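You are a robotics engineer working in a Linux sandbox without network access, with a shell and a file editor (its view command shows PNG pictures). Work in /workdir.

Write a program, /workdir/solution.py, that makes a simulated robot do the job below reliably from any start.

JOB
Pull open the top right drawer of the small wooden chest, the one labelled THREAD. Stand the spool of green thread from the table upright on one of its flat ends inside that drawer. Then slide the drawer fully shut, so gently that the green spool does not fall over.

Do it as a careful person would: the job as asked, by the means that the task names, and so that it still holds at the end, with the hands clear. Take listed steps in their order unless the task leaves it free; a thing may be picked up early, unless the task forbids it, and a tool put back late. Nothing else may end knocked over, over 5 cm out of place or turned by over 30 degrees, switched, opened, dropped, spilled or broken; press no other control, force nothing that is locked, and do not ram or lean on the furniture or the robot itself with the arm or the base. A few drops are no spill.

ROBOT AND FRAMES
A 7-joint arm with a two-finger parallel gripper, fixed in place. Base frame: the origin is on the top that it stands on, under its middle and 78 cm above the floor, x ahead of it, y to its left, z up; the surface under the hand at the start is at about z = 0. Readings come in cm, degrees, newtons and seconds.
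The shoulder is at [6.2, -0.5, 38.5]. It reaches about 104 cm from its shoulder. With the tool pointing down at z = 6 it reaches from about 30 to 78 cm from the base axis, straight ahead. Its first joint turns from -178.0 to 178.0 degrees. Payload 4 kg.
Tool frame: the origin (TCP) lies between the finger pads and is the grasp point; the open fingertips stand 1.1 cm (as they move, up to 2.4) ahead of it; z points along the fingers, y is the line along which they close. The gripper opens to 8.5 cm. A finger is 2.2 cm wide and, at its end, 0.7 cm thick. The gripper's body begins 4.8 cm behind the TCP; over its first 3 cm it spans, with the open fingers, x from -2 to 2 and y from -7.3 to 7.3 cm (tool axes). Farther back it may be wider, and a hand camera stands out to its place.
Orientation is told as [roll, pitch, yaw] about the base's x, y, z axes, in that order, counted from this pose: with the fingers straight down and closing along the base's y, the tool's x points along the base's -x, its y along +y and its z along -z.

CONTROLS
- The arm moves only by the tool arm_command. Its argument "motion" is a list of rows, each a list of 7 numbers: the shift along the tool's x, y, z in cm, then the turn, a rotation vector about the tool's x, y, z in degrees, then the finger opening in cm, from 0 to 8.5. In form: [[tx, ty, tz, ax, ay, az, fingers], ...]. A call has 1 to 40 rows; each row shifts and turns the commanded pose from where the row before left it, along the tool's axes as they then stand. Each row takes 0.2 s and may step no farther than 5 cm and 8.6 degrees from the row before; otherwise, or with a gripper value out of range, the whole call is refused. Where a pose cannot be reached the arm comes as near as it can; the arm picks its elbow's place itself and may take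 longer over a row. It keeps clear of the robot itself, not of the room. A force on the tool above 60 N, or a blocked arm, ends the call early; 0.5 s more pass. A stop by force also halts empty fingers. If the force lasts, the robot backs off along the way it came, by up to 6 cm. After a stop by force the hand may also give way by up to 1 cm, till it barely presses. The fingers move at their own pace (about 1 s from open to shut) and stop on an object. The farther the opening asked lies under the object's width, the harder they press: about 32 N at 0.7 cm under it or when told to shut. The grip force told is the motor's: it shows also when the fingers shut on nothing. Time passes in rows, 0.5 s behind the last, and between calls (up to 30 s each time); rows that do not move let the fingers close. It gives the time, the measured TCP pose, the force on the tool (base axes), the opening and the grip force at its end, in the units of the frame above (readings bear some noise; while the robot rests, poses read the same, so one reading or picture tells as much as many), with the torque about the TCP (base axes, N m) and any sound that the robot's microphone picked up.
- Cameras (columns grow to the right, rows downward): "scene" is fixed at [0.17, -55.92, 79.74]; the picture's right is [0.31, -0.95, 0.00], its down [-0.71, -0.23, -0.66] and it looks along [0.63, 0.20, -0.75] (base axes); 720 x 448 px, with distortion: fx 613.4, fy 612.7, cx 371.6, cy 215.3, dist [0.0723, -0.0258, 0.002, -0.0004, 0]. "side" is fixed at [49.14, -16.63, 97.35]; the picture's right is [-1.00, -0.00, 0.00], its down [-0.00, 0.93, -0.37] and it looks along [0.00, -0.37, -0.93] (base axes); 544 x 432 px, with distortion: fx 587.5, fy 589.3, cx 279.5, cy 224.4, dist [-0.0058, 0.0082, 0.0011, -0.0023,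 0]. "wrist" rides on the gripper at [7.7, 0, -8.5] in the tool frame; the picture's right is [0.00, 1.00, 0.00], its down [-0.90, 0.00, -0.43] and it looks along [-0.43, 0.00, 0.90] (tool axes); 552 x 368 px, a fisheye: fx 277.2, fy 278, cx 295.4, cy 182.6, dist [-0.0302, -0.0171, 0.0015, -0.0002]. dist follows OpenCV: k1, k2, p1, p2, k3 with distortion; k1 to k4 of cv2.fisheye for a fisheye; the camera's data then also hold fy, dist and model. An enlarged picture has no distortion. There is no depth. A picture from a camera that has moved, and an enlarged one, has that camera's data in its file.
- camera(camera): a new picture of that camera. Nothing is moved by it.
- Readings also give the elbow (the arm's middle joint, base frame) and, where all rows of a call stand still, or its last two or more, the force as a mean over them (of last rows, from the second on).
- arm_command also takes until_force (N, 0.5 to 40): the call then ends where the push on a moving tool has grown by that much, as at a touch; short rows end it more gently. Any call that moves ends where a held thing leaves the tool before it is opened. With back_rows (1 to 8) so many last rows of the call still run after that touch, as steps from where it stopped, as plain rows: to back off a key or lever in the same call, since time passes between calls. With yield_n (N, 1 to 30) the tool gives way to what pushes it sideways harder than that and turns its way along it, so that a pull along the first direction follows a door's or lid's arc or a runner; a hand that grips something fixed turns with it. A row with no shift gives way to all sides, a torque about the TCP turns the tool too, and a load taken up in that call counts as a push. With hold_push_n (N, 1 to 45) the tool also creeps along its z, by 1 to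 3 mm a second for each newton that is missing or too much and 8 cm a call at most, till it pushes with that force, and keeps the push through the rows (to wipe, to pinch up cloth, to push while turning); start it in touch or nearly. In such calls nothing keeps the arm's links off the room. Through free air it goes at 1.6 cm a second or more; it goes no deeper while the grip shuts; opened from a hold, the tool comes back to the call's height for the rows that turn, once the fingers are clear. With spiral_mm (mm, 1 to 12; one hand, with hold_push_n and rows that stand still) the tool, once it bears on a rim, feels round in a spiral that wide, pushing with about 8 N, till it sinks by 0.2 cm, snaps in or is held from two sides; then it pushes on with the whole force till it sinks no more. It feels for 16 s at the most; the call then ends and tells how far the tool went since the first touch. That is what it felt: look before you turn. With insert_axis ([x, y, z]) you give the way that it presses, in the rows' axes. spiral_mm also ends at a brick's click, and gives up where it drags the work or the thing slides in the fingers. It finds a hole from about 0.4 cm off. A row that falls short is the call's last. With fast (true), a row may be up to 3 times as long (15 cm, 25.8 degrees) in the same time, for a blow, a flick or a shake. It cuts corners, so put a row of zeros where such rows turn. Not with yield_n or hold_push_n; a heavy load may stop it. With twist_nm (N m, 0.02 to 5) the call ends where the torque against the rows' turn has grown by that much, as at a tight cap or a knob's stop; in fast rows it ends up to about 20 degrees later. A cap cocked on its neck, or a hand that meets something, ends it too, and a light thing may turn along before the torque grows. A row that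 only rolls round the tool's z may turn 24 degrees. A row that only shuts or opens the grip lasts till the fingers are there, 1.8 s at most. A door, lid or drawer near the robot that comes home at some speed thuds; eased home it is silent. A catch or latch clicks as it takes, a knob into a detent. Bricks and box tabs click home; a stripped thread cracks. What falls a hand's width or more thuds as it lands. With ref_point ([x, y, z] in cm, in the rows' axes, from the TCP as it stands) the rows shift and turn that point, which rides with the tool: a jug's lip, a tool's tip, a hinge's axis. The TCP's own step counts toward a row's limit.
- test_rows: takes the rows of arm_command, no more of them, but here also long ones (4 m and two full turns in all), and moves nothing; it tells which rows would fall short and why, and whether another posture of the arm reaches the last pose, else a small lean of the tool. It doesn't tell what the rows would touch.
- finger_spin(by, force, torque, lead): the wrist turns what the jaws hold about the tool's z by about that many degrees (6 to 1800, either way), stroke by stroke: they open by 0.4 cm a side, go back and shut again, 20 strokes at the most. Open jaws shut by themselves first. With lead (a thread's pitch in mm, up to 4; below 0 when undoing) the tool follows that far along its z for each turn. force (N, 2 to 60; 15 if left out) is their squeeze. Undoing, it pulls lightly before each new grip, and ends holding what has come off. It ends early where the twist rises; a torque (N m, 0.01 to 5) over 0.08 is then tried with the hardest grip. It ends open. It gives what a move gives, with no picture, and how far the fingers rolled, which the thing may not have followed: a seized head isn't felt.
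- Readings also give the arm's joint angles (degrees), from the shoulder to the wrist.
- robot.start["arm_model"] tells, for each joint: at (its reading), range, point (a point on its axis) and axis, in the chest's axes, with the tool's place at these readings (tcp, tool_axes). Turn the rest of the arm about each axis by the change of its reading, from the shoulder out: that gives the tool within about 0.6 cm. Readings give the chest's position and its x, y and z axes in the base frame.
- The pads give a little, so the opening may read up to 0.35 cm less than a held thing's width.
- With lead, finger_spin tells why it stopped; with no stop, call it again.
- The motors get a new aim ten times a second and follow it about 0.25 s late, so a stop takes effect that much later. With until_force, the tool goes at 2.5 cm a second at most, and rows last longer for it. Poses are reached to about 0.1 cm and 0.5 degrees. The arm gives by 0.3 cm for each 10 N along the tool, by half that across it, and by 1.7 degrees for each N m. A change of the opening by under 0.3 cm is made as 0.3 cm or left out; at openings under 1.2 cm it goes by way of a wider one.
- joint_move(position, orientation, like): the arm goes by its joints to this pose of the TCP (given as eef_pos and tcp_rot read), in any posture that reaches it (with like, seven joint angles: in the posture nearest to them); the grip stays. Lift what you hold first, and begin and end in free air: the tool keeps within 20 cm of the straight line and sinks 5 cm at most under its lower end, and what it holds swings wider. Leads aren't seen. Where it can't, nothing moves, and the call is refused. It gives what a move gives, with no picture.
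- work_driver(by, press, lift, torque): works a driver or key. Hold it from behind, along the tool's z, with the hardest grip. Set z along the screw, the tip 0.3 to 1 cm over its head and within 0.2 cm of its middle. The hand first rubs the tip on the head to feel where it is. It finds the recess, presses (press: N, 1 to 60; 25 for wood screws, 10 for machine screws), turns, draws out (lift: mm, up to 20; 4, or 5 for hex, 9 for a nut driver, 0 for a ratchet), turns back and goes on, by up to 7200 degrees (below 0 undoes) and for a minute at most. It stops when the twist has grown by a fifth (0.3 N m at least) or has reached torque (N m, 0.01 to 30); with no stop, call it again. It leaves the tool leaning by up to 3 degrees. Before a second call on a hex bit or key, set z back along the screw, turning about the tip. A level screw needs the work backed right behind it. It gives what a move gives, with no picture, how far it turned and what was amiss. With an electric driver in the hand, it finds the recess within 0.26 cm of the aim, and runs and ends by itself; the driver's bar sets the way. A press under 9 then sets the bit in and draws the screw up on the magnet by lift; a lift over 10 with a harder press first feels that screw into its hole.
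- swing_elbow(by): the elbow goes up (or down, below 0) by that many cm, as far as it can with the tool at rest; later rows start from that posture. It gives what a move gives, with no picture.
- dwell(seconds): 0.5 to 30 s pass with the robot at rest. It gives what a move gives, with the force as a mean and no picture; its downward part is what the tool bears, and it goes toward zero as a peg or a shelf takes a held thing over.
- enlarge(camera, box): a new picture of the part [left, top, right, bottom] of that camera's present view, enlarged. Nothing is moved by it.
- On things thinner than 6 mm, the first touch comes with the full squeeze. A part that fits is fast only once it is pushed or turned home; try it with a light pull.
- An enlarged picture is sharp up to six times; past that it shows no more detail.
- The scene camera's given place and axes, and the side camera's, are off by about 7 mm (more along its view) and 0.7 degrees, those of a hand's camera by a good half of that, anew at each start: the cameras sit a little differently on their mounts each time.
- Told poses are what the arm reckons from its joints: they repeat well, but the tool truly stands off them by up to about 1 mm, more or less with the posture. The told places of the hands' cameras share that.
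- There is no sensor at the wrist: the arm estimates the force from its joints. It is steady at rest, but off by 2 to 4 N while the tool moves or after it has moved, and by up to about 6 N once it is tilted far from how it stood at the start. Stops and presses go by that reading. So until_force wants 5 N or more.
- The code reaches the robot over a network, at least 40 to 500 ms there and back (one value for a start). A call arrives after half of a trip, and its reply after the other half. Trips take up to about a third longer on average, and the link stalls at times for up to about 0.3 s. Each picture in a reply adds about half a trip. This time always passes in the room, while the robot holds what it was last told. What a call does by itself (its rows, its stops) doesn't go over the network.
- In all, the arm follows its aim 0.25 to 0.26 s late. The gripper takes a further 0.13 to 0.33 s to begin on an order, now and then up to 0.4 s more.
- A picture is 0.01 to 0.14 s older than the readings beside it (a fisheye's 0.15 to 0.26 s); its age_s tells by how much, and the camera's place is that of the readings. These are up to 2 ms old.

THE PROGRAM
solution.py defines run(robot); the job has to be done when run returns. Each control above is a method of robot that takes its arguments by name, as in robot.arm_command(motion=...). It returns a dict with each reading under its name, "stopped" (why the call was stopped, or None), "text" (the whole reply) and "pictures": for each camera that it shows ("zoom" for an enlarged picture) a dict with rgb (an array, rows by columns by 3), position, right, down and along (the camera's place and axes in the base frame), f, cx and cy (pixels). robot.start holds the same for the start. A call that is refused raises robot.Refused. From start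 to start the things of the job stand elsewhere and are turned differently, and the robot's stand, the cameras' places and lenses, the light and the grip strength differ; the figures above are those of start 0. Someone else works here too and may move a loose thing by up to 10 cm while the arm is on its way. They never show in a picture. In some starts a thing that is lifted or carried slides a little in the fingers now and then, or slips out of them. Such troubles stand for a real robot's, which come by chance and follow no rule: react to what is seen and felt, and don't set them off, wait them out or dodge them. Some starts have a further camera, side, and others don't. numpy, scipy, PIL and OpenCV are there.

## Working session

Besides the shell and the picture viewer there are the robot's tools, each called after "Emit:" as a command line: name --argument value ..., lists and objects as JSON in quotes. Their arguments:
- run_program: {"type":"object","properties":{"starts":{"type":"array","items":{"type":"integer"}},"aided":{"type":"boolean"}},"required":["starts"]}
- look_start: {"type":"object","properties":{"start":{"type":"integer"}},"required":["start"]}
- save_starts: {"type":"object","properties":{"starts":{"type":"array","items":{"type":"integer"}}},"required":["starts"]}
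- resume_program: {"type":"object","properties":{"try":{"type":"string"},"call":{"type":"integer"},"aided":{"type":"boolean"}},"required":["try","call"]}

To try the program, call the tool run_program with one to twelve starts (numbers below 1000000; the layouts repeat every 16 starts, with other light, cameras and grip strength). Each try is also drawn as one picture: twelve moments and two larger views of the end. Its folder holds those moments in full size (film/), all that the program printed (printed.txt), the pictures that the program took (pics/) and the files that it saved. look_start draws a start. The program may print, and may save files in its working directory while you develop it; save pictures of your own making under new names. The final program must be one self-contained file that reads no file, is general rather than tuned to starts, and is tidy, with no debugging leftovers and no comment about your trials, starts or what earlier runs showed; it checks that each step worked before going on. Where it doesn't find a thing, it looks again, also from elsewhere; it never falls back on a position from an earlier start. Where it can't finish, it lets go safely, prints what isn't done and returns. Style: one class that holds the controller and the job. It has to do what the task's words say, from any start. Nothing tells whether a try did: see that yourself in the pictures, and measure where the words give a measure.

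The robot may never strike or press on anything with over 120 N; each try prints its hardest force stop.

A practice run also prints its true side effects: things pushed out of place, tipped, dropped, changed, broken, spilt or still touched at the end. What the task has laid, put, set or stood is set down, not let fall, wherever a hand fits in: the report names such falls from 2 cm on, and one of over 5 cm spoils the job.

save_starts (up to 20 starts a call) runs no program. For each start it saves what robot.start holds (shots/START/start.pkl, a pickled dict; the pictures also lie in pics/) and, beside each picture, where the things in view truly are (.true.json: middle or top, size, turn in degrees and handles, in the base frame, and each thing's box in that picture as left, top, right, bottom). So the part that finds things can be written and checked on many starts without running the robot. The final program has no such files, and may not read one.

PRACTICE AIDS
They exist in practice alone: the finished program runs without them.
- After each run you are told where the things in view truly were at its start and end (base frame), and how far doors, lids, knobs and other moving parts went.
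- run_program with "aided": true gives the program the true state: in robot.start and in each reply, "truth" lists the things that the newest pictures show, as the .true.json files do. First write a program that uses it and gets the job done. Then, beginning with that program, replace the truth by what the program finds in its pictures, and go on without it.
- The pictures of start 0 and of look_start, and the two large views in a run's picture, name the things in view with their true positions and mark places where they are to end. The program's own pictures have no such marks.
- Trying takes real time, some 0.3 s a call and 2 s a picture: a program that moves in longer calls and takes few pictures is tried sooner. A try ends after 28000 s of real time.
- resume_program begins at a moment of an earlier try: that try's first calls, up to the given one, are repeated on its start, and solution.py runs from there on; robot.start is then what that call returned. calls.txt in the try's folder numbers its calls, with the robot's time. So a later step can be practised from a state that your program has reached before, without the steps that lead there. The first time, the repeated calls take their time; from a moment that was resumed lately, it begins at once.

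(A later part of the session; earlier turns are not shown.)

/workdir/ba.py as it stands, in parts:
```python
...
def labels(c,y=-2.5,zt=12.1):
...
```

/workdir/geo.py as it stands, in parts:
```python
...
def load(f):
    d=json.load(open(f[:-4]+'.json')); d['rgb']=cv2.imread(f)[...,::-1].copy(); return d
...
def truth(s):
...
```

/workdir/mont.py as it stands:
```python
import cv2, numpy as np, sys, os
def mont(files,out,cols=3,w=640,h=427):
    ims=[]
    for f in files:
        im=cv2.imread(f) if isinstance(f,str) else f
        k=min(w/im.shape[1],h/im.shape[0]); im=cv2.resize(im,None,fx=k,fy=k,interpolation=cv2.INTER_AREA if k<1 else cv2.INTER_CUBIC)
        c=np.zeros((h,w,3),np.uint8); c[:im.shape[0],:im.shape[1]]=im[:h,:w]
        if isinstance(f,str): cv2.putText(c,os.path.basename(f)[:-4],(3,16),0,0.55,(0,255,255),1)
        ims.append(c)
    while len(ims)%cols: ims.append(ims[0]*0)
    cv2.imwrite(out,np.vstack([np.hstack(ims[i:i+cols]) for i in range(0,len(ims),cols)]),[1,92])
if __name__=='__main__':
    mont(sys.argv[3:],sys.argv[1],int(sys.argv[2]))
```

```bash
cd /workdir; mkdir -p src; cat > src/a_head.py <<'E'
"""Open the THREAD drawer, stand the green spool in it and ease the drawer shut.

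Lengths are in cm and angles in degrees. Once the chest is found, all work is
done in the chest's frame: the origin lies on the table under the middle of
the THREAD label, x runs along the front towards the other drawers, y points
out of the front and z is up.
"""
from itertools import product
from types import SimpleNamespace

import cv2
import numpy as np
from scipy.optimize import least_squares
from scipy.spatial.transform import Rotation

UP = np.array([0.0, 0.0, 1.0])
OUT = np.array([0.0, 1.0, 0.0])
FINGERS_DOWN = np.diag([-1.0, 1.0, -1.0])

# Shape of the chest, with its drawers shut.
CHEST_LOW = np.array([-6.6, -15.3, 0.0])
CHEST_HIGH = np.array([32.6, -0.4, 13.8])
LABEL_HEIGHT = 11.85
LABELS = np.array([[13.0 * column, 0.0, LABEL_HEIGHT - 6.6 * row]
                   for column in range(3) for row in range(2)])
LABEL_SIZE = (5.0, 1.2)
KNOB = np.array([0.0, 1.75, 9.7])
KNOB_WIDTH = 1.8
DRAWER_FLOOR = 7.7
DRAWER_INNER = 5.2
DRAWER_OPEN = 10.0

# Shape of a spool.
SPOOL_RADIUS = 1.4
SPOOL_HALF = 2.15
THREAD_RADIUS = 1.25
THREAD_HALF = 1.85

TRAVEL_HEIGHT = 19.5


class Failure(Exception):
    """A step that the job needs could not be done."""


class SpoolJob:
    """The arm's controller, the picture work and the steps of the job."""

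    def __init__(self, robot):
        self.robot = robot
        self.state = robot.start
        self.opening = 8.5
        self.origin = np.zeros(3)
        self.axes = np.eye(3)
        self.mount = np.zeros(6)
        self.slide = 0.0
        self.clutter = np.zeros((0, 3))
        self.held = None
        model = robot.start["arm_model"]
        joints = np.array(model["point"])
        chest_axes = np.array(robot.start["chest axes"])
        self.shoulder = robot.start["chest position"] + joints[1] @ chest_axes
        self.arm_length = (np.linalg.norm(joints[3] - joints[1])
                           + np.linalg.norm(joints[5] - joints[3]))
        self.hand_length = np.linalg.norm(model["tcp"] - joints[5])

E
cat > src/b_motion.py <<'E'
    # ------------------------------------------------------------ the arm

    def pose(self):
        """The tool's measured place and axes."""
        turn = Rotation.from_euler("xyz", self.state["tcp_rot"], degrees=True)
        return ((self.state["eef_pos"] - self.origin) @ self.axes,
                self.axes.T @ turn.as_matrix() @ FINGERS_DOWN)

    @staticmethod
    def attitude(heading, lean, roll=0.0):
        """Tool axes with the wrist leaning towards a heading, camera opposite."""
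        turn = Rotation.from_euler("ZYZ", [heading, lean, -roll], degrees=True)
        return turn.as_matrix() @ FINGERS_DOWN

    @staticmethod
    def heading(axes):
        return np.degrees(np.arctan2(-axes[0, 1], axes[1, 1]))

    @staticmethod
    def wrap(angle):
        return (angle + 180.0) % 360.0 - 180.0

    def to_shoulder(self, point):
        return (self.shoulder - self.origin) @ self.axes - point

    def bearing(self, point):
        """The heading from a point to the robot."""
        way = self.to_shoulder(point)
        return np.degrees(np.arctan2(way[1], way[0]))

    def reachable(self, place, axes):
        """Whether elbow, wrist and last joint stay well inside their ranges."""
        way = self.to_shoulder(place - self.hand_length * axes[:, 2])
        span = np.linalg.norm(way)
        twist = self.wrap(self.heading(axes) - self.bearing(place))
        return (0.40 * self.arm_length < span < 0.955 * self.arm_length
                and axes[:, 2] @ way / span < 0.45 and abs(twist) < 125)

    def path(self, start, goal, step, twist=0.0):
        """Poses from start to goal that turn the way the last joint can."""
        (p0, r0), (p1, r1) = start, goal
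        b0 = self.bearing(p0)
        b1 = b0 + self.wrap(self.bearing(p1) - b0)
        h0 = b0 + twist + self.wrap(self.heading(r0) - b0 - twist)
        h1 = b1 + self.wrap(self.heading(r1) - b1)
        q0, q1 = (Rotation.from_euler("z", -h, degrees=True) * Rotation.from_matrix(r)
                  for h, r in ((h0, r0), (h1, r1)))
        rest = (q0.inv() * q1).as_rotvec()
        angle = abs(h1 - h0) + np.degrees(np.linalg.norm(rest))
        count = int(np.ceil(max(1, np.linalg.norm(p1 - p0) / step,
                                angle / min(7.5, 4.0 * step + 1.0))))
        return [(p0 + t * (p1 - p0),
                 (Rotation.from_euler("z", h0 + t * (h1 - h0), degrees=True)
                  * q0 * Rotation.from_rotvec(t * rest)).as_matrix())
                for t in np.arange(1, count + 1) / count]

    def move(self, place, axes=None, step=3.0, **options):
        """Go straight to a pose, by step cm a row; tells whether it got there."""
        here, turn = self.pose()
        place = np.asarray(place, float)
        goal = (place, turn if axes is None else axes)
        rows = []
        for p, r in self.path((here, turn), goal, step, self.state["joint angles"][6]):
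            spin = Rotation.from_matrix(turn.T @ r).as_rotvec(degrees=True)
            rows.append([*((p - here) @ turn).tolist(), *spin.tolist(), self.opening])
            here, turn = p, r
        rows += [[0.0] * 6 + [self.opening]] * 2
        for first in range(0, len(rows), 40):
            self.state = self.robot.arm_command(motion=rows[first:first + 40], **options)
            if self.state["stopped"]:
                return False
        return np.linalg.norm(self.pose()[0] - place) < 0.6

    def grip(self, opening, **options):
        """Set the fingers and return the width that they reach."""
        self.opening = float(opening)
        rows = [[0.0] * 6 + [self.opening]] * 3
        self.state = self.robot.arm_command(motion=rows, **options)
        return self.state["gripper_width"]

    def travel(self, place, axes):
        """Go to a pose by way of the free air above the things."""
        here, turn = self.pose()
        level = max(TRAVEL_HEIGHT, min(here[2], place[2]))
        if here[2] < level - 0.5:
            self.move([here[0], here[1], level], step=1.5)
        above = np.array([place[0], place[1], max(level, place[2])])
        swing = self.wrap(self.bearing(above) - self.bearing(here))
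        if abs(swing) > 50:
            pivot = here + self.to_shoulder(here)
            bearing = self.bearing(here) + swing / 2
            angle = np.radians(bearing)
            half = pivot - 50.0 * np.array([np.cos(angle), np.sin(angle), 0.0])
            self.move([half[0], half[1], 35.0], self.attitude(bearing, 10.0))
        arrived = self.move(above, axes)
        if arrived and above[2] > place[2]:
            arrived = self.move(place, axes, step=1.5)
        return arrived

E
cat > src/c_cam.py <<'E'
    # -------------------------------------------------------- the cameras

    def make_view(self, name, picture):
        """A picture with its camera's data, balanced so that white is grey."""
        rgb = picture["rgb"].astype(np.float32)
        logs = np.log(rgb + 8.0)
        tint = logs - logs[..., 1:2]
        pale = ((rgb.min(2) > 90) & (rgb.max(2) < 250)
                & (np.abs(tint[..., 0] - tint[..., 2]) < 0.24))
        if pale.sum() > 300:
            rgb *= np.exp(-np.median(tint[pale], axis=0))
        return SimpleNamespace(
            name=name, rgb=rgb, data=picture, hand=self.pose(), frame=(self.origin, self.axes),
            width=self.state["gripper_width"],
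            place=np.array(picture["position"], float),
            axes=np.array([picture["right"], picture["down"], picture["along"]], float))

    def look(self, name="wrist"):
        return self.make_view(name, self.robot.camera(camera=name)["pictures"][name])

    def eye(self, view):
        """The camera's place and its axes (rows), with the mount's error taken out."""
        place, axes = view.place, view.axes
        if view.name == "wrist":
            place = place + self.mount[:3] @ axes
            axes = Rotation.from_rotvec(self.mount[3:], degrees=True).as_matrix() @ axes
        return (place - self.origin) @ self.axes, axes @ self.axes

    def project(self, view, points):
        """Pixels of points; those that the lens does not see land off the picture."""
        place, axes = self.eye(view)
        x, y, z = np.moveaxis((points - place) @ axes.T, -1, 0)
        data = view.data
        k = np.append(data.get("dist", []), np.zeros(5))
        if data.get("model") == "fisheye":
            side = np.hypot(x, y) + 1e-9
            angle = np.arctan2(side, z)
            gain = angle * np.polyval([k[3], k[2], k[1], k[0], 1.0], angle ** 2) / side
            u, v, seen = x * gain, y * gain, angle < 1.05
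        else:
            x, y = x / np.maximum(z, 1e-3), y / np.maximum(z, 1e-3)
            r2 = x * x + y * y
            gain = np.polyval([k[4], k[1], k[0], 1.0], np.minimum(r2, 2.0))
            u = x * gain + 2 * k[2] * x * y + k[3] * (r2 + 2 * x * x)
            v = y * gain + 2 * k[3] * x * y + k[2] * (r2 + 2 * y * y)
            seen = r2 < 1.5
        pixels = np.stack([data["f"] * u + data["cx"],
                           data.get("fy", data["f"]) * v + data["cy"]], -1)
        return np.where(seen[..., None], pixels, -50.0)

    def rays(self, view, pixels):
        """Unit directions through pixels."""
        data = view.data
        matrix = np.array([[data["f"], 0, data["cx"]],
                           [0, data.get("fy", data["f"]), data["cy"]], [0, 0, 1.0]])
        lens = cv2.fisheye if data.get("model") == "fisheye" else cv2
        flat = lens.undistortPoints(np.array(pixels, float).reshape(-1, 1, 2), matrix,
                                    np.array(data.get("dist", np.zeros(4)), float))
        ways = np.insert(flat.reshape(-1, 2), 2, 1.0, axis=1) @ self.eye(view)[1]
        return ways / np.linalg.norm(ways, axis=1, keepdims=True)

    def at_height(self, view, pixels, height):
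        """Where the rays through pixels meet a level plane."""
        place, ways = self.eye(view)[0], self.rays(view, pixels)
        return place + ways * ((height - place[2]) / np.minimum(ways[:, 2], -1e-3))[:, None]

    def sample(self, view, image, grid):
        """An image's values at a grid of points, zero where it does not show them."""
        pixels = self.project(view, grid).astype(np.float32)
        return cv2.remap(image, pixels, None, cv2.INTER_LINEAR)

    @staticmethod
    def grid(centre, across, down, us, vs):
        return (np.asarray(centre, float) + us[None, :, None] * np.asarray(across)
                + vs[:, None, None] * np.asarray(down))

    @staticmethod
    def ramp(values, low, high):
        return np.clip((values - low) / (high - low), 0.0, 1.0).astype(np.float32)

    def view_pose(self, target, heading, elevation, distance):
        """A reachable pose that shows a target in the free part of the hand's picture."""
        options = sorted(product((0, 15, -15, 30, -30, 50, -50), (0, 10, -8, 20), (0, -5, 6)),
                         key=lambda o: abs(o[0]) + 1.5 * abs(o[1]) + 2 * abs(o[2]))
        for turn, rise, farther in options:
            back = -self.attitude(heading + turn, 90 - elevation - rise)[:, 2]
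            axes = self.attitude(heading + turn, 102 - elevation - rise)
            place = target + (distance + farther) * back - axes @ HAND_CAMERA
            if place[2] > TRAVEL_HEIGHT - 2 and self.reachable(place, axes):
                return place, axes
        return None

    def look_around(self, pose, rolls=(0, -30, 30)):
        """Pictures from a pose, the hand rolled about its axis between them."""
        views = []
        for roll in rolls:
            axes = pose[1] @ Rotation.from_euler("z", roll, degrees=True).as_matrix()
            if views:
                self.move(pose[0], axes)
            else:
                self.travel(pose[0], axes)
            views.append(self.look())
        return views

E
sed -i 's/^FINGERS_DOWN = .*/&\nHAND_CAMERA = np.array([7.7, 0.0, -8.5])/' src/a_head.py
cat > src/d_chest.py <<'E'
    # ---------------------------------------------------------- the chest

    def set_frame(self, x, y, angle):
        self.origin = np.array([x, y, 0.0])
        self.axes = Rotation.from_euler("z", angle, degrees=True).as_matrix()

    def chest_guesses(self, views):
        """Rough frames of the chest, best first, from its outline and its colour."""
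        self.set_frame(0.0, 0.0, 0.0)
        line = np.arange(-120.0, 120.1, 1.25)
        angles = np.arange(0.0, 180.0, 4.0)
        half = (CHEST_HIGH - CHEST_LOW)[:2] / 2
        x, y = np.meshgrid(*[np.arange(-20, 21) * 1.25] * 2)
        kernels = []
        for angle in np.radians(angles):
            gap = np.maximum(np.abs(x * np.cos(angle) + y * np.sin(angle)) - half[0],
                             np.abs(y * np.cos(angle) - x * np.sin(angle)) - half[1])
            inside = self.ramp(gap, 0.6, -0.6)
            ring = self.ramp(gap, 4.6, 3.4) - inside
            kernels.append(inside / inside.sum() - ring / ring.sum())
        total = np.zeros((len(angles), len(line), len(line)), np.float32)
        for view in views:
            red, green, blue = np.moveaxis(np.log(cv2.blur(view.rgb, (3, 3)) + 4.0), -1, 0)
            hue = (red - green) / np.maximum(red - blue, 0.1)
            warmth = np.where((hue > 0.25) & (hue < 0.56), red - blue, 0.0).astype(np.float32)
            warmth = cv2.morphologyEx(warmth, cv2.MORPH_CLOSE, np.ones((9, 9)))
            layers = np.array([
                self.sample(view, np.dstack([warmth, np.ones_like(warmth)]),
                            self.grid(z * UP, [1, 0, 0], OUT, line, line))
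                for z in (1.0, 5.0, 9.0, 13.0)])
            shown = layers[..., 1] > 0.99
            column = np.where(shown, layers[..., 0], 9.0).min(0)
            scores = []
            for level in (0.38, 0.48, 0.58):
                vote = (self.ramp(column, level - 0.05, level + 0.05) - 0.5) * shown.mean(0)
                scores.append([cv2.filter2D(vote.astype(np.float32), -1, k) for k in kernels])
            total += np.maximum(np.max(scores, axis=0), 0.0) ** 2
        guesses = []
        while len(guesses) < 3 and total.max() > 0.15:
            turn, row, col = np.unravel_index(total.argmax(), total.shape)
            middle, angle = np.array([line[col], line[row], 0.0]), angles[turn]
            total[:, np.hypot(line[None] - middle[0], line[:, None] - middle[1]) < 14] = 0
            self.set_frame(0.0, 0.0, angle)
            if middle @ self.axes[:, 1] > 0:
                angle += 180.0
                self.set_frame(0.0, 0.0, angle)
            corner = middle - self.axes @ (CHEST_LOW + CHEST_HIGH) / 2
            guesses.append((corner[0], corner[1], angle))
        return guesses

    def label_map(self, view, centre, reach):
        """How well a pale label fits at offsets from a point of a drawer's front."""
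        scale = 10
        size = (int(LABEL_SIZE[0] * scale) | 1, int(LABEL_SIZE[1] * scale) | 1)
        wide = (size[0] + scale, size[1] + scale)
        pad = (wide[0] // 2, wide[1] // 2)
        us, vs = (np.arange(-int(reach * scale) - p, int(reach * scale) + p + 1) / scale
                  for p in pad)
        patch = self.sample(view, view.rgb, self.grid(centre, [1, 0, 0], UP, us, vs))
        shown = patch.max(2) > 0
        if shown.mean() < 0.5:
            return np.zeros((len(vs) - 2 * pad[1], len(us) - 2 * pad[0]), np.float32)
        red, blue = patch[..., 0] + 1.0, patch[..., 2]
        wood = np.percentile((blue / red)[shown], 30)
        pale = np.clip((blue - wood * red) / np.median(red[shown]), 0.0, 0.35) / 0.35
        pale = np.where(shown, pale, 1.0).astype(np.float32)
        inner, outer = (cv2.boxFilter(pale, -1, s, normalize=False) for s in (size, wide))
        fit = inner / np.prod(size) - (outer - inner) / (np.prod(wide) - np.prod(size))
        return cv2.GaussianBlur(fit, (0, 0), 1.0)[pad[1]:-pad[1], pad[0]:-pad[0]]

    @staticmethod
    def peak(scores):
        """The offset of a label map's top from its middle, and the top's height."""
        row, col = np.unravel_index(scores.argmax(), scores.shape)
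        if not (0 < row < len(scores) - 1 and 0 < col < scores.shape[1] - 1):
            return np.zeros(3), 0.0
        across, up = (0.5 * (a - c) / min(a - 2 * b + c, -1e-9)
                      for a, b, c in (scores[row, col - 1:col + 2], scores[row - 1:row + 2, col]))
        middle = len(scores) // 2
        return np.array([col + across - middle, 0.0, row + up - middle]) / 10, scores[row, col]

    def find_labels(self, view, reach):
        """The labels that a view shows near their places, as (point, pixel) pairs."""
        shift = np.zeros(3)
        if reach > 2:
            shift = self.peak(sum(cv2.dilate(self.label_map(view, label, reach), np.ones((9, 9)))
                                  + 0.2 * self.label_map(view, label, reach)
                                  for label in LABELS))[0]
        found = []
        for label in LABELS:
            offset, quality = self.peak(self.label_map(view, label + shift, min(reach, 2.0)))
            if quality > 0.35:
                found.append((label, self.project(view, label + shift + offset)))
        return found

    def fit_chest(self, views, reach):
        """Fit the chest's frame and the hand camera's mount to the labels seen."""
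        seen = [(view, *map(np.array, zip(*found))) for view in views
                if (found := self.find_labels(view, reach))]
        if not any(len(points) >= 4 for _, points, _ in seen):
            return False

        def misfit(values):
            self.set_frame(*values[:3])
            self.mount = values[3:]
            return np.concatenate(
                [(self.project(view, points) - pixels).ravel() / 0.5
                 for view, points, pixels in seen] + [self.mount / 0.3])

        angle = np.degrees(np.arctan2(self.axes[1, 0], self.axes[0, 0]))
        best = least_squares(misfit, [*self.origin[:2], angle, *self.mount], loss="soft_l1")
        return np.percentile(np.abs(misfit(best.x)[:-6]), 70) < 3.0

E
cat > build.sh <<'E'
#!/bin/bash
# usage: build.sh tailfile
cd /workdir; cat src/[a-y]_*.py ${1:-src/z_run.py} > ${2:-solution.py}
E
chmod +x build.sh; echo > empty.py; ./build.sh empty.py cur.py
cat > t_coarse.py <<'E'
from geo import *
import cur, time, types, sys
for s in range(16):
    st,o,C,sp=truth(s); o=o-1.75*C[:,1]
    j=cur.SpoolJob(types.SimpleNamespace(start=st)); line=f'{s:2d}'
    for cams in (['scene','wrist'],['scene','wrist','side']):
        t=time.time(); g=j.chest_guesses([j.make_view(n,st['pictures'][n]) for n in cams])
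        line+=' | n=%d '%len(g)+(str(C.T@(np.r_[g[0][:2],0]-o))+' %.0f'%j.wrap(g[0][2]-np.degrees(np.arctan2(C[1,0],C[0,0]))) if g else '')+' t=%.1f'%(time.time()-t)
    print(line)
E
python3 t_coarse.py
```

```text
 0 | n=3 [-0.7 -0.7  0. ] 0 t=1.0 | n=3 [-0.7 -0.7  0. ] 0 t=1.3
 1 | n=1 [-0.7   0.55  0.  ] 0 t=0.9 | n=2 [-0.7   0.55  0.  ] 0 t=1.3
 2 | n=3 [-1.29 -1.27  0.  ] 1 t=0.9 | n=3 [-2.17 -0.39  0.  ] 1 t=1.3
 3 | n=2 [2.21 0.23 0.  ] -3 t=0.9 | n=3 [2.21 0.23 0.  ] -3 t=1.3
 4 | n=2 [ 0.03 -0.38  0.  ] 4 t=0.9 | n=3 [0.55 0.55 0.  ] 0 t=1.3
 5 | n=3 [-0.41  1.38  0.  ] 1 t=0.9 | n=3 [0.16 0.51 0.  ] -3 t=1.3
 6 | n=3 [-1.29  0.5   0.  ] 1 t=0.9 | n=3 [-0.41 -0.39  0.  ] 1 t=1.3
 7 | n=3 [-2.78  0.21  0.  ] 1 t=0.8 | n=3 [-1.01  0.21  0.  ] 1 t=1.3
 8 | n=2 [-0.73 -0.22  0.  ] -8 t=0.9 | n=3 [-0.7 -0.7  0. ] 0 t=1.3
 9 | n=2 [-0.7 -0.7  0. ] 0 t=0.9 | n=3 [-0.12  0.19  0.  ] -4 t=1.3
10 | n=2 [-1.95 -0.7   0.  ] 0 t=0.9 | n=2 [-1.95 -0.7   0.  ] 0 t=1.3
11 | n=3 [-1.01  0.57  0.  ] 1 t=0.8 | n=3 [-1.01  0.57  0.  ] 1 t=1.3
12 | n=2 [-2.21  1.47  0.  ] -3 t=0.9 | n=3 [0.44 0.58 0.  ] -3 t=0.9
13 | n=1 [-0.7   0.55  0.  ] 0 t=0.6 | n=3 [-0.7   0.55  0.  ] 0 t=0.9
14 | n=2 [-0.73  1.03  0.  ] -8 t=0.6 | n=2 [-0.12  0.19  0.  ] -4 t=0.9
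15 | n=3 [-0.42 -0.25  0.  ] -2 t=0.7 | n=3 [ 0.83 -0.25  0.  ] -2 t=1.2
```

```bash
cd /workdir; python3 - <<'E'
s=open('src/c_cam.py').read()
s=s.replace('''            name=name, rgb=rgb, data=picture, hand=self.pose(), frame=(self.origin, self.axes),
            width=self.state["gripper_width"],
''','''            name=name, rgb=rgb, data=picture, state=self.state,
''')
open('src/c_cam.py','w').write(s)
s=open('src/b_motion.py').read()
s=s.replace('''    def pose(self):
        """The tool's measured place and axes."""
        turn = Rotation.from_euler("xyz", self.state["tcp_rot"], degrees=True)
        return ((self.state["eef_pos"] - self.origin) @ self.axes,
''','''    def pose(self, state=None):
        """The tool's measured place and axes."""
        state = state or self.state
        turn = Rotation.from_euler("xyz", state["tcp_rot"], degrees=True)
        return ((state["eef_pos"] - self.origin) @ self.axes,
''')
open('src/b_motion.py','w').write(s)
s=open('src/d_chest.py').read()
a=s.index('    def find_labels'); b=s.index('    def fit_chest')
s=s[:a]+'''    def find_labels(self, view, reach, shift=0.0):
        """The labels that a view shows near their places, as (point, pixel) pairs."""
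        found = []
        for label in LABELS:
            offset, quality = self.peak(self.label_map(view, label + shift, reach))
            if quality > 0.35:
                found.append((label, self.project(view, label + shift + offset)))
        return found

    def lock_on(self, view, guess):
        """Turn a rough frame into a good one by the pattern of the six labels."""
        options = []
        for turn in (0, -3, 3, -6, 6, -9, 9, -12, 12):
            self.set_frame(guess[0], guess[1], guess[2] + turn)
            maps = sum(cv2.GaussianBlur(self.label_map(view, label, 5.5), (0, 0), 3)
                       for label in LABELS)
            shift, quality = self.peak(maps)
            options.append((quality, turn, shift))
        _, turn, shift = max(options, key=lambda option: option[0])
        self.set_frame(guess[0], guess[1], guess[2] + turn)
        return self.fit_chest([view], 2.0, shift) and len(self.find_labels(view, 1.0)) >= 5

'''+s[b:]
s=s.replace("def fit_chest(self, views, reach):","def fit_chest(self, views, reach, shift=0.0):").replace("self.find_labels(view, reach))]","self.find_labels(view, reach, shift))]")
s+='''    def survey_pose(self):
        pose = self.view_pose(np.array([0.0, 7.0, 4.0]), 92, 50, 38)
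        if pose is None:
            raise Failure("the chest is out of reach")
        return pose

    def find_chest(self):
        """Set the chest's frame; returns the pictures of the table in front of it."""
        views = [self.make_view(*item) for item in self.robot.start["pictures"].items()]
        start = np.degrees(np.arctan2(self.state["eef_pos"][1], self.state["eef_pos"][0]))
        for swing in (0, -45, 45, 90, -90, None):
            for guess in self.chest_guesses(views):
                self.set_frame(*guess)
                pose = self.view_pose(np.array([4.0, 2.0, 7.0]), 92, 45, 38)
                if pose is None or not self.travel(*pose):
                    continue
                views.append(self.look())
                if self.lock_on(views[-1], guess):
                    survey = [views[-1]] + self.look_around(self.survey_pose())
                    if self.fit_chest(survey, 1.5) and self.fit_chest(survey, 0.8):
                        return survey
                self.mount = np.zeros(6)
            if swing is not None:
                self.set_frame(0.0, 0.0, np.clip(start + swing, -150, 150))
                self.travel(np.array([52.0, 0.0, 38.0]), self.attitude(180, 35))
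                views += [self.look(), self.look("scene")]
        raise Failure("the chest was not found")

'''
open('src/d_chest.py','w').write(s)
E
cat > dev1.py <<'E'

def run(robot):
    import pickle
    j=SpoolJob(robot)
    views=j.find_chest()
    print('frame',j.origin,np.degrees(np.arctan2(j.axes[1,0],j.axes[0,0])),j.mount.round(2))
    for args in ((np.array([0,9.,2]),125,58,34),(np.array([0,8.,2]),75,66,32)):
        p=j.view_pose(*args)
        if p: views+=j.look_around(p,(0,))
    pickle.dump((robot.start,[(v.name,v.data,v.state) for v in views],j.origin,j.axes,j.mount),open('survey.pkl','wb'))
E
./build.sh dev1.py
```

```text
(no output)
```

Emit:
run_program --starts '[0,3,13,15]' --aided true

```text
start 0: the program ran to its end; ended at 25 s after 13 calls; force stops 0; side effects: none; picture: runs/005_start0/film.png
truly, at the start (base frame, cm): thread drawer middle [52.7, -64.6, 9.1], slid to 0.0 (shut 0.0, open 10.5); thread spool middle [64.3, -51.2, 2.2], turned 76.0 degrees; thread spool middle [65.0, -8.0, 2.2], turned 180.0 degrees; blank cream card middle [60.0, -21.5, 0.0], its own corners [[64.7, -18.5, 0.0], [55.7, -17.9, 0.0], [55.3, -24.5, 0.0], [64.2, -25.1, 0.0]], 100% lying open; blank black card middle [48.5, -21.5, 0.0], its own corners [[52.4, -18.0, 0.0], [44.2, -18.4, 0.0], [44.6, -25.0, 0.0], [52.8, -24.6, 0.0]], 100% lying open; kraft gift tag middle [71.5, -21.0, 0.0], its own corners [[74.1, -18.5, 0.0], [67.1, -19.0, 0.0], [67.5, -23.6, 0.0], [74.4, -23.1, 0.0]], 100% lying open; coral ink lid middle [60.0, -32.0, 1.3], turned 176.0 degrees; coral ink pad middle [60.0, -32.0, 0.8], turned 176.0 degrees; thanks wood stamp middle [71.0, -30.5, 1.3], turned -174.0 degrees; white gift tag middle [82.5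, -21.0, 0.0], its own corners [[85.5, -19.0, 0.0], [78.5, -18.4, 0.0], [78.1, -23.0, 0.0], [85.1, -23.6, 0.0]], 100% lying open; sage ink lid middle [48.5, -32.0, 1.3], turned -175.0 degrees; thank you stamp middle [36.9, -25.0, 0.8], turned 180.0 degrees; sage ink pad middle [48.5, -32.0, 0.8], turned -175.0 degrees; love stamp middle [37.7, -26.8, 0.8], turned 180.0 degrees; hello stamp middle [39.1, -28.9, 0.8], turned 180.0 degrees; handmade wood stamp middle [80.0, -31.0, 1.3], turned 172.0 degrees
truly, at the end (base frame, cm): thread drawer middle [52.7, -64.6, 9.1], slid to 0.0 (shut 0.0, open 10.5); thread spool middle [64.3, -51.2, 2.2], turned 76.0 degrees; glue stick middle [60.0, -42.0, 4.9], turned 180.0 degrees; ink blending tool middle [53.0, -41.5, 3.4], turned 180.0 degrees; coral ink lid middle [60.0, -32.0, 1.3], turned 176.0 degrees; coral ink pad middle [60.0, -32.0, 0.8], turned 176.0 degrees; sage ink lid middle [48.5, -32.0, 1.3], turned -175.0 degrees; sage ink pad middle [48.5, -32.0, 0.8], turned -175.0 degrees; thanks wood stamp middle [71.0, -30.5, 1.3], turned -174.0 degrees; wish stamp middle [40.1, -32.6, 0.8], turned 180.0 degrees; blank cream card middle [60.0, -21.5, 0.0], its own corners [[64.7, -18.5, 0.0], [55.7, -17.9, 0.0], [55.3, -24.5, 0.0], [64.2, -25.1, 0.0]], 100% lying open; blank black card middle [48.5, -21.5, 0.0], its own corners [[52.4, -18.0, 0.0], [44.2, -18.4, 0.0], [44.6, -25.0, 0.0], [52.8, -24.6, 0.0]], 100% lying open; marker pen middle [75.0, -41.6, 0.9], turned 175.0 degrees; hello stamp middle [39.1, -28.9, 0.8], turned 180.0 degrees; pencil middle [76.0, -37.2, 0.4], turned -174.0 degrees; clear stamp sheet middle [36.7, -30.8, 0.6], turned -156.0 degrees
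truly, parts that move: thread drawer slides from 0 (shut) to 105 (open) mm: 0 at the start, 0 to 0 on the way, 0 at the end
frame [ 52.66483694 -59.3563998    0.        ] 0.019841981043305847 [-0.22 -0.09  0.51 -0.05  0.19 -0.09]

start 3: the program ran to its end; ended at 24 s after 13 calls; force stops 0; side effects: none; picture: runs/005_start3/film.png
truly, at the start (base frame, cm): thread drawer middle [-4.9, -86.5, 9.1], slid to 0.0 (shut 0.0, open 10.5); thread spool middle [1.4, -73.5, 2.2], turned 144.0 degrees; thread drawer top [-6.2, -87.8, 7.7], turned 135.0 degrees; thank you stamp middle [12.0, -47.3, 0.8], turned 135.0 degrees; love stamp middle [11.3, -49.2, 0.8], turned 135.0 degrees; second dandelion stamp middle [7.7, -47.2, 0.8], turned 135.0 degrees; big dandelion stamp middle [6.4, -45.8, 0.8], turned 135.0 degrees; clear stamp sheet middle [7.7, -51.3, 0.6], turned 159.0 degrees; puffball stamp middle [3.5, -50.5, 0.8], turned 135.0 degrees; wish stamp middle [8.9, -54.9, 0.8], turned 135.0 degrees; sage ink lid middle [15.2, -60.5, 1.3], turned 140.0 degrees; blank black card middle [22.6, -53.0, 0.0], its own corners [[27.9, -53.3, 0.0], [21.8, -47.8, 0.0], [17.4, -52.7, 0.0], [23.5, -58.2, 0.0]], 100% lying open; sage ink pad middle [15.2, -60.5, 0.8], turned 140.0 degrees; flower mug sticker middle [-5.2, -50.3, 0.8], turned 135.0 degrees; floral paper panel middle [-6.1, -53.2, 0.7], its own corners [[2.0, -51.0, 0.6], [-5.9, -44.8, 0.6], [-14.2, -55.3, 0.7], [-6.3, -61.5, 0.7]], 100% lying open; green dandelion panel middle [-6.3, -53.2, 0.7], its own corners [[0.3, -51.3, 0.7], [-5.5, -46.3, 0.7], [-12.9, -55.0, 0.7], [-7.1, -60.0, 0.7]], 100% lying open
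truly, at the end (base frame, cm): thread drawer middle [-4.9, -86.5, 9.1], slid to 0.0 (shut 0.0, open 10.5); thread spool middle [1.4, -73.5, 2.2], turned 144.0 degrees; glue stick middle [16.3, -75.7, 4.9], turned 135.0 degrees; ink blending tool middle [11.7, -70.4, 3.4], turned 135.0 degrees; coral ink lid middle [23.3, -68.6, 1.3], turned 131.0 degrees; coral ink pad middle [23.3, -68.6, 0.8], turned 131.0 degrees; sage ink lid middle [15.2, -60.5, 1.3], turned 140.0 degrees; sage ink pad middle [15.2, -60.5, 0.8], turned 140.0 degrees; thanks wood stamp middle [32.2, -75.3, 1.3], turned 141.0 degrees; wish stamp middle [8.9, -54.9, 0.8], turned 135.0 degrees; blank cream card middle [30.8, -61.2, 0.0], its own corners [[36.2, -62.4, 0.0], [30.3, -55.6, 0.0], [25.3, -59.9, 0.0], [31.2, -66.7, 0.0]], 100% lying open; marker pen middle [27.2, -86.0, 0.9], turned 130.0 degrees; blank black card middle [22.6, -53.0, 0.0], its own corners [[27.9, -53.3, 0.0], [21.8, -47.8, 0.0], [17.4, -52.7, 0.0], [23.5, -58.2, 0.0]], 100% lying open; pencil middle [31.0, -83.6, 0.4], turned 141.0 degrees; clear stamp sheet middle [7.7, -51.3, 0.6], turned 159.0 degrees; love stamp middle [11.3, -49.2, 0.8], turned 135.0 degrees
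truly, parts that move: thread drawer slides from 0 (shut) to 105 (open) mm: 0 at the start, 0 to 0 on the way, 0 at the end
frame [ -1.23391269 -82.73687746   0.        ] -45.24068156933075 [ 0.03 -0.13  0.59  0.07  0.03 -0.39]

start 13: the program ran to its end; ended at 24 s after 12 calls; force stops 0; side effects: none; picture: runs/005_start13/film.png
truly, at the start (base frame, cm): thread drawer middle [47.7, -59.6, 9.1], slid to 0.0 (shut 0.0, open 10.5); thread spool middle [52.0, -41.4, 2.2], turned 95.0 degrees; green dandelion panel middle [23.1, -37.1, 0.7], its own corners [[26.5, -31.1, 0.7], [18.8, -31.7, 0.7], [19.7, -43.1, 0.7], [27.4, -42.5, 0.7]], 100% lying open; floral paper panel middle [23.3, -36.9, 0.7], its own corners [[27.5, -29.7, 0.6], [17.5, -30.9, 0.6], [19.1, -44.2, 0.7], [29.0, -43.0, 0.7]], 100% lying open; white card layer middle [26.9, -42.9, 0.6], its own corners [[30.2, -34.7, 0.7], [19.8, -37.6, 0.6], [23.5, -51.1, 0.6], [33.9, -48.2, 0.6]], 100% lying open; flower mug sticker middle [21.8, -34.2, 0.8], turned 180.0 degrees; black birthday card middle [7.0, -43.1, 0.6], its own corners [[8.8, -38.1, 0.6], [1.8, -42.4, 0.6], [5.2, -48.0, 0.6], [12.2, -43.7, 0.6]], 100% lying open; left clip middle [5.3, -29.3, 4.2], turned to 62.0 degrees (shut 0.0, open 95.0); champagne powder tub middle [0.6, -31.4, 2.7], turned -157.0 degrees; pink tape roll middle [21.0, -63.5, 0.7], turned 180.0 degrees; big dandelion stamp middle [26.9, -22.9, 0.8], turned 180.0 degrees; pen pot middle [31.5, -64.5, 4.9], turned 180.0 degrees; white tape roll middle [12.0, -63.5, 0.7], turned 180.0 degrees; right clip middle [-4.2, -33.4, 3.6], turned to 96.0 degrees (shut 0.0, open 95.0); second dandelion stamp middle [28.8, -23.0, 0.8], turned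 180.0 degrees; clear stamp sheet middle [31.7, -25.8, 0.6], turned -156.0 degrees
truly, at the end (base frame, cm): thread drawer middle [47.7, -59.6, 9.1], slid to 0.0 (shut 0.0, open 10.5); thread spool middle [52.0, -41.4, 2.2], turned 95.0 degrees; glue stick middle [55.0, -37.0, 4.9], turned 180.0 degrees; ink blending tool middle [48.0, -36.5, 3.4], turned 180.0 degrees; coral ink lid middle [55.0, -27.0, 1.3], turned 176.0 degrees; coral ink pad middle [55.0, -27.0, 0.8], turned 176.0 degrees; sage ink lid middle [43.5, -27.0, 1.3], turned -175.0 degrees; sage ink pad middle [43.5, -27.0, 0.8], turned -175.0 degrees; thanks wood stamp middle [66.0, -25.5, 1.3], turned -174.0 degrees; wish stamp middle [35.1, -27.6, 0.8], turned 180.0 degrees; blank cream card middle [55.0, -16.5, 0.0], its own corners [[59.7, -13.5, 0.0], [50.7, -12.9, 0.0], [50.3, -19.5, 0.0], [59.3, -20.1, 0.0]], 100% lying open; marker pen middle [70.0, -36.6, 0.9], turned 175.0 degrees; blank black card middle [43.5, -16.5, 0.0], its own corners [[47.4, -13.0, 0.0], [39.2, -13.4, 0.0], [39.6, -20.0, 0.0], [47.8, -19.6, 0.0]], 100% lying open; hello stamp middle [34.1, -23.9, 0.8], turned 180.0 degrees; pencil middle [71.0, -32.2, 0.4], turned -174.0 degrees; clear stamp sheet middle [31.7, -25.8, 0.6], turned -156.0 degrees
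truly, parts that move: thread drawer slides from 0 (shut) to 105 (open) mm: 0 at the start, 0 to 0 on the way, 0 at the end; left clip turns from 0 (shut) to 95 (open) degrees: 62 at the start, 62 to 62 on the way, 62 at the end; right clip turns from 0 (shut) to 95 (open) degrees: 96 at the start, 96 to 96 on the way, 96 at the end
frame [ 47.62400128 -54.33025721   0.        ] -0.4551663618097769 [-0.14  0.47 -0.57  0.19  0.12  0.01]

start 15: the program ran to its end; ended at 24 s after 12 calls; force stops 0; side effects: none; picture: runs/005_start15/film.png
truly, at the start (base frame, cm): thread drawer middle [59.6, 42.7, 9.1], slid to 0.0 (shut 0.0, open 10.5); thread spool middle [41.7, 52.5, 2.2], turned -116.0 degrees; white card layer middle [42.9, 21.9, 0.6], its own corners [[34.7, 25.2, 0.7], [37.6, 14.8, 0.6], [51.1, 18.5, 0.6], [48.2, 28.9, 0.6]], 100% lying open; green dandelion panel middle [37.1, 18.1, 0.7], its own corners [[31.1, 21.5, 0.7], [31.7, 13.9, 0.7], [43.1, 14.7, 0.7], [42.5, 22.4, 0.7]], 100% lying open; floral paper panel middle [36.9, 18.3, 0.7], its own corners [[29.7, 22.5, 0.6], [30.9, 12.5, 0.6], [44.1, 14.1, 0.7], [43.0, 24.0, 0.7]], 100% lying open; flower mug sticker middle [34.2, 16.8, 0.8], turned -90.0 degrees; black birthday card middle [43.1, 2.0, 0.6], its own corners [[38.1, 3.8, 0.6], [42.4, -3.2, 0.6], [48.0, 0.3, 0.6], [43.7, 7.3, 0.6]], 100% lying open; left clip middle [29.3, 0.3, 4.2], turned to 62.0 degrees (shut 0.0, open 95.0); pen pot middle [64.5, 26.5, 4.9], turned -90.0 degrees; pink tape roll middle [63.5, 16.0, 0.7], turned -90.0 degrees; puffball stamp middle [28.3, 23.2, 0.8], turned -90.0 degrees; white tape roll middle [63.5, 7.0, 0.7], turned -90.0 degrees; champagne powder tub middle [31.4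, -4.3, 2.7], turned -67.0 degrees; clear stamp sheet middle [25.8, 26.7, 0.6], turned -66.0 degrees; big dandelion stamp middle [22.9, 21.9, 0.8], turned -90.0 degrees; wish stamp middle [27.6, 30.1, 0.8], turned -90.0 degrees
truly, at the end (base frame, cm): thread drawer middle [59.6, 42.7, 9.1], slid to 0.0 (shut 0.0, open 10.5); thread spool middle [41.7, 52.5, 2.2], turned -116.0 degrees; glue stick middle [37.0, 50.0, 4.9], turned -90.0 degrees; ink blending tool middle [36.5, 43.0, 3.4], turned -90.0 degrees; coral ink lid middle [27.0, 50.0, 1.3], turned -94.0 degrees; coral ink pad middle [27.0, 50.0, 0.8], turned -94.0 degrees; sage ink lid middle [27.0, 38.5, 1.3], turned -85.0 degrees; sage ink pad middle [27.0, 38.5, 0.8], turned -85.0 degrees; thanks wood stamp middle [25.5, 61.0, 1.3], turned -84.0 degrees; wish stamp middle [27.6, 30.1, 0.8], turned -90.0 degrees; blank cream card middle [16.5, 50.0, 0.0], its own corners [[13.5, 54.7, 0.0], [12.9, 45.7, 0.0], [19.5, 45.3, 0.0], [20.1, 54.3, 0.0]], 100% lying open; blank black card middle [16.5, 38.5, 0.0], its own corners [[13.0, 42.4, 0.0], [13.4, 34.2, 0.0], [20.0, 34.6, 0.0], [19.6, 42.8, 0.0]], 100% lying open; marker pen middle [36.6, 65.0, 0.9], turned -95.0 degrees; pencil middle [32.2, 66.0, 0.4], turned -84.0 degrees; clear stamp sheet middle [25.8, 26.7, 0.6], turned -66.0 degrees; kraft gift tag middle [16.0, 61.5, 0.0], its own corners [[13.5, 64.1, 0.0], [14.0, 57.1, 0.0], [18.6, 57.5, 0.0], [18.1, 64.4, 0.0]], 100% lying open
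truly, parts that move: thread drawer slides from 0 (shut) to 105 (open) mm: 0 at the start, 0 to 0 on the way, 0 at the end; left clip turns from 0 (shut) to 95 (open) degrees: 62 at the start, 62 to 62 on the way, 62 at the end
frame [54.46193891 42.53827223  0.        ] 89.68017632115617 [ 0.12  0.06  0.33  0.04 -0.28 -0.04]
```

```bash
cd /workdir; ./build.sh empty.py cur.py; cat > dv.py <<'E'
from geo import *
import cur, types, time, importlib
def survey(run,layout):
    st,vs,o,A,m=pickle.load(open(f'runs/{run}/survey.pkl','rb'))
    j=cur.SpoolJob(types.SimpleNamespace(start=st)); j.origin,j.axes,j.mount=o,A,m; views=[]
    for n,d,s in vs: j.state=s; views.append(j.make_view(n,d))
    _,to,tC,sp=truth(layout)
    return j,views,to,tC,sp
S=[('005_start0',0),('005_start3',3),('005_start13',13),('005_start15',15)]
E
cat > ba2.py <<'E'
from dv import *
from scipy.optimize import least_squares
D=[]
for r,l in S:
    j,v,o,C,sp=survey(r,l); D.append([j,v,o,C,[j.find_labels(x,0.8) for x in v]]); print([len(f) for f in D[-1][4]])
st,o,C,sp=truth(11); j=cur.SpoolJob(types.SimpleNamespace(start=st)); j.origin=o-2.1*C[:,1]; j.axes=C
v=[j.make_view('wrist',load(f'runs/004_start11/pics/{n:03d}_wrist.png')) for n in (4,6,9,11,13,16,73)]
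D.append([j,v,o,C,[j.find_labels(x,1.5) for x in v]])
def res(x,show=False):
    r=[]
    for k,(j,v,o,C,ob) in enumerate(D):
        m=x[6+9*k:15+9*k]; j.mount=m[:6]; j.origin=o+C@[m[6],m[7]+x[0],0]; j.axes=C@cur.Rotation.from_euler('z',m[8],degrees=True).as_matrix()
        for view,f in zip(v,ob):
            if not f: continue
            P=np.array([p for p,_ in f]); P=np.c_[P[:,0]/13*x[2],P[:,1],x[1]-(cur.LABEL_HEIGHT-P[:,2])/6.6*x[3]]
            e=j.project(view,P)+x[4:6]-np.array([u for _,u in f]); r+=list(e.ravel()/0.3)
            if show: print(k,np.round(e.ravel(),1))
        r+=list(m[:6]/0.3)+list(m[6:]/[0.08,0.08,0.08])
    return np.r_[r,x[4:6]/0.5]
s=least_squares(res,[-2.1,11.85,13,6.6,0,0]+[0]*9*len(D),loss='soft_l1'); print(s.x[:6],np.sqrt(np.diag(np.linalg.inv(s.jac.T@s.jac)))[:6]); print(s.x[6:].reshape(-1,9)); res(s.x,True)
from mont import mont
mont([x.data['rgb'][...,::-1].copy() for d in (D[0],D[3]) for x in d[1]],'view/m.jpg',3,552,368)
E
python3 ba2.py
```

```text
[6, 6, 5, 6, 4, 6]
[6, 6, 5, 6, 4, 6]
[6, 6, 5, 6, 3, 6]
[6, 6, 5, 6, 3, 6]
[-1.73 12.07 12.8   6.56  0.02  0.08] [0.05 0.02 0.02 0.01 0.39 0.4 ]
[[-0.22  0.03  0.57 -0.09  0.15 -0.03 -0.03  0.05  0.04]
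 [ 0.19 -0.25  0.64  0.39  0.25 -0.14  0.01 -0.06  0.  ]
 [-0.11  0.39 -0.63  0.47  0.08  0.32 -0.03  0.03 -0.  ]
 [ 0.17  0.23  0.36 -0.01 -0.28  0.23 -0.11 -0.05  0.  ]
 [-0.36 -0.16 -0.47  0.11 -0.05 -0.1   0.08  0.02 -0.06]]
0 [-0.1  0.  -0.1 -0.1  0.1 -0.   0.2 -0.1  0.1 -0.2  0.1 -0.1]
0 [ 0.1  0.2  0.1  0.2  0.2  0.1  0.2  0.1  0.1 -0.1  0.2  0. ]
0 [-0.2  0.4 -0.   0.3 -0.8 -0.6  0.   0.3 -0.1  0. ]
0 [-0.2  0.1 -0.2  0.1 -0.1 -0.  -0.1  0.  -0.1 -0.1 -0.1 -0. ]
0 [ 0.1 -0.3  0.1 -0.3  0.1 -0.4 -0.5 -0.9]
0 [ 0.1 -0.2 -0.1  0.1  0.   0.2 -0.   0.1  0.1 -0.   0.   0.1]
1 [-0.1  0.1  0.  -0.1 -0.2  0.  -0.1  0.  -0.1  0.   0.2  0.1]
1 [-0.2 -0.  -0.1  0.  -0.1  0.  -0.  -0.1 -0.1 -0.1 -0.1 -0. ]
1 [ 0.   0.2  0.1  0.1 -1.  -1.  -0.   0.1 -0.2 -0.2]
1 [-0.2  0.2 -0.   0.1  0.1  0.2  0.1  0.2  0.2  0.1  0.3  0.1]
1 [ 0.   0.2  0.2  0.2  0.1  0.1 -0.4 -0.5]
1 [ 0.3 -0.5 -0.  -0.2  0.   0.   0.  -0.2  0.3 -0.2  0.3 -0.2]
2 [-0.1 -0.   0.  -0.2 -0.  -0.  -0.1 -0.1 -0.2 -0.1  0.  -0.1]
2 [-0.1  0.2  0.   0.1  0.   0.1  0.1  0.1 -0.   0.   0.   0. ]
2 [ 0.   0.2  0.2  0.1 -0.3 -0.2  0.2  0.1  0.1  0. ]
2 [-0.1  0.  -0.1  0.1 -0.1 -0.  -0.1  0.1 -0.1  0.   0.   0. ]
2 [ 0.   0.   0.2 -0.2 -0.3 -0.3]
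2 [ 0.2 -0.2  0.  -0.  -0.   0.1  0.   0.   0.1 -0.   0.1 -0. ]
3 [-0.1 -0.  -0.1  0.1 -0.  -0.2  0.  -0.   0.1 -0.3  0.1 -0.1]
3 [-0.1  0.1 -0.1  0.  -0.   0.   0.   0.   0.  -0.1 -0.   0. ]
3 [ 0.   0.2  0.   0.2 -0.7 -0.6  0.1  0.2 -0.  -0.1]
3 [-0.   0.  -0.   0.   0.1 -0.1 -0.1  0.1 -0.1  0.   0.   0. ]
3 [ 0.  -0.   0.3 -0.2 -0.4 -0.2]
3 [ 0.3 -0.3 -0.1  0.1  0.   0.2 -0.1  0.2  0.2  0.   0.1  0.1]
4 [-0.   0.1  0.1  0.  -0.2 -0.1 -0.   0.1 -0.1  0.2]
4 [ 0.1  0.   0.3 -0.   0.1 -0.1  0.1 -0.1  0.1 -0.1  0.1 -0. ]
4 [0.2 0.2 0.1 0.  0.3 0.2 0.2 0.  0.1 0.  0.2 0.1]
4 [-0.1 -0.1 -0.1 -0.1 -0.1 -0.1 -0.  -0.  -0.1 -0.2  0.   0.1]
4 [-0.2  0.2 -0.2  0.1  0.1 -0.  -0.1 -0.   0.  -0.3 -0.  -0.2]
4 [-0.1  0.1 -0.  -0.4 -0.   0.  -0.8 -0.2 -0.2  0.2 -0.1  0.2]
4 [ 0.   0.   0.1 -0.   0.1 -0.   0.1  0.  -0.1  0.  -0.1  0.3]
```

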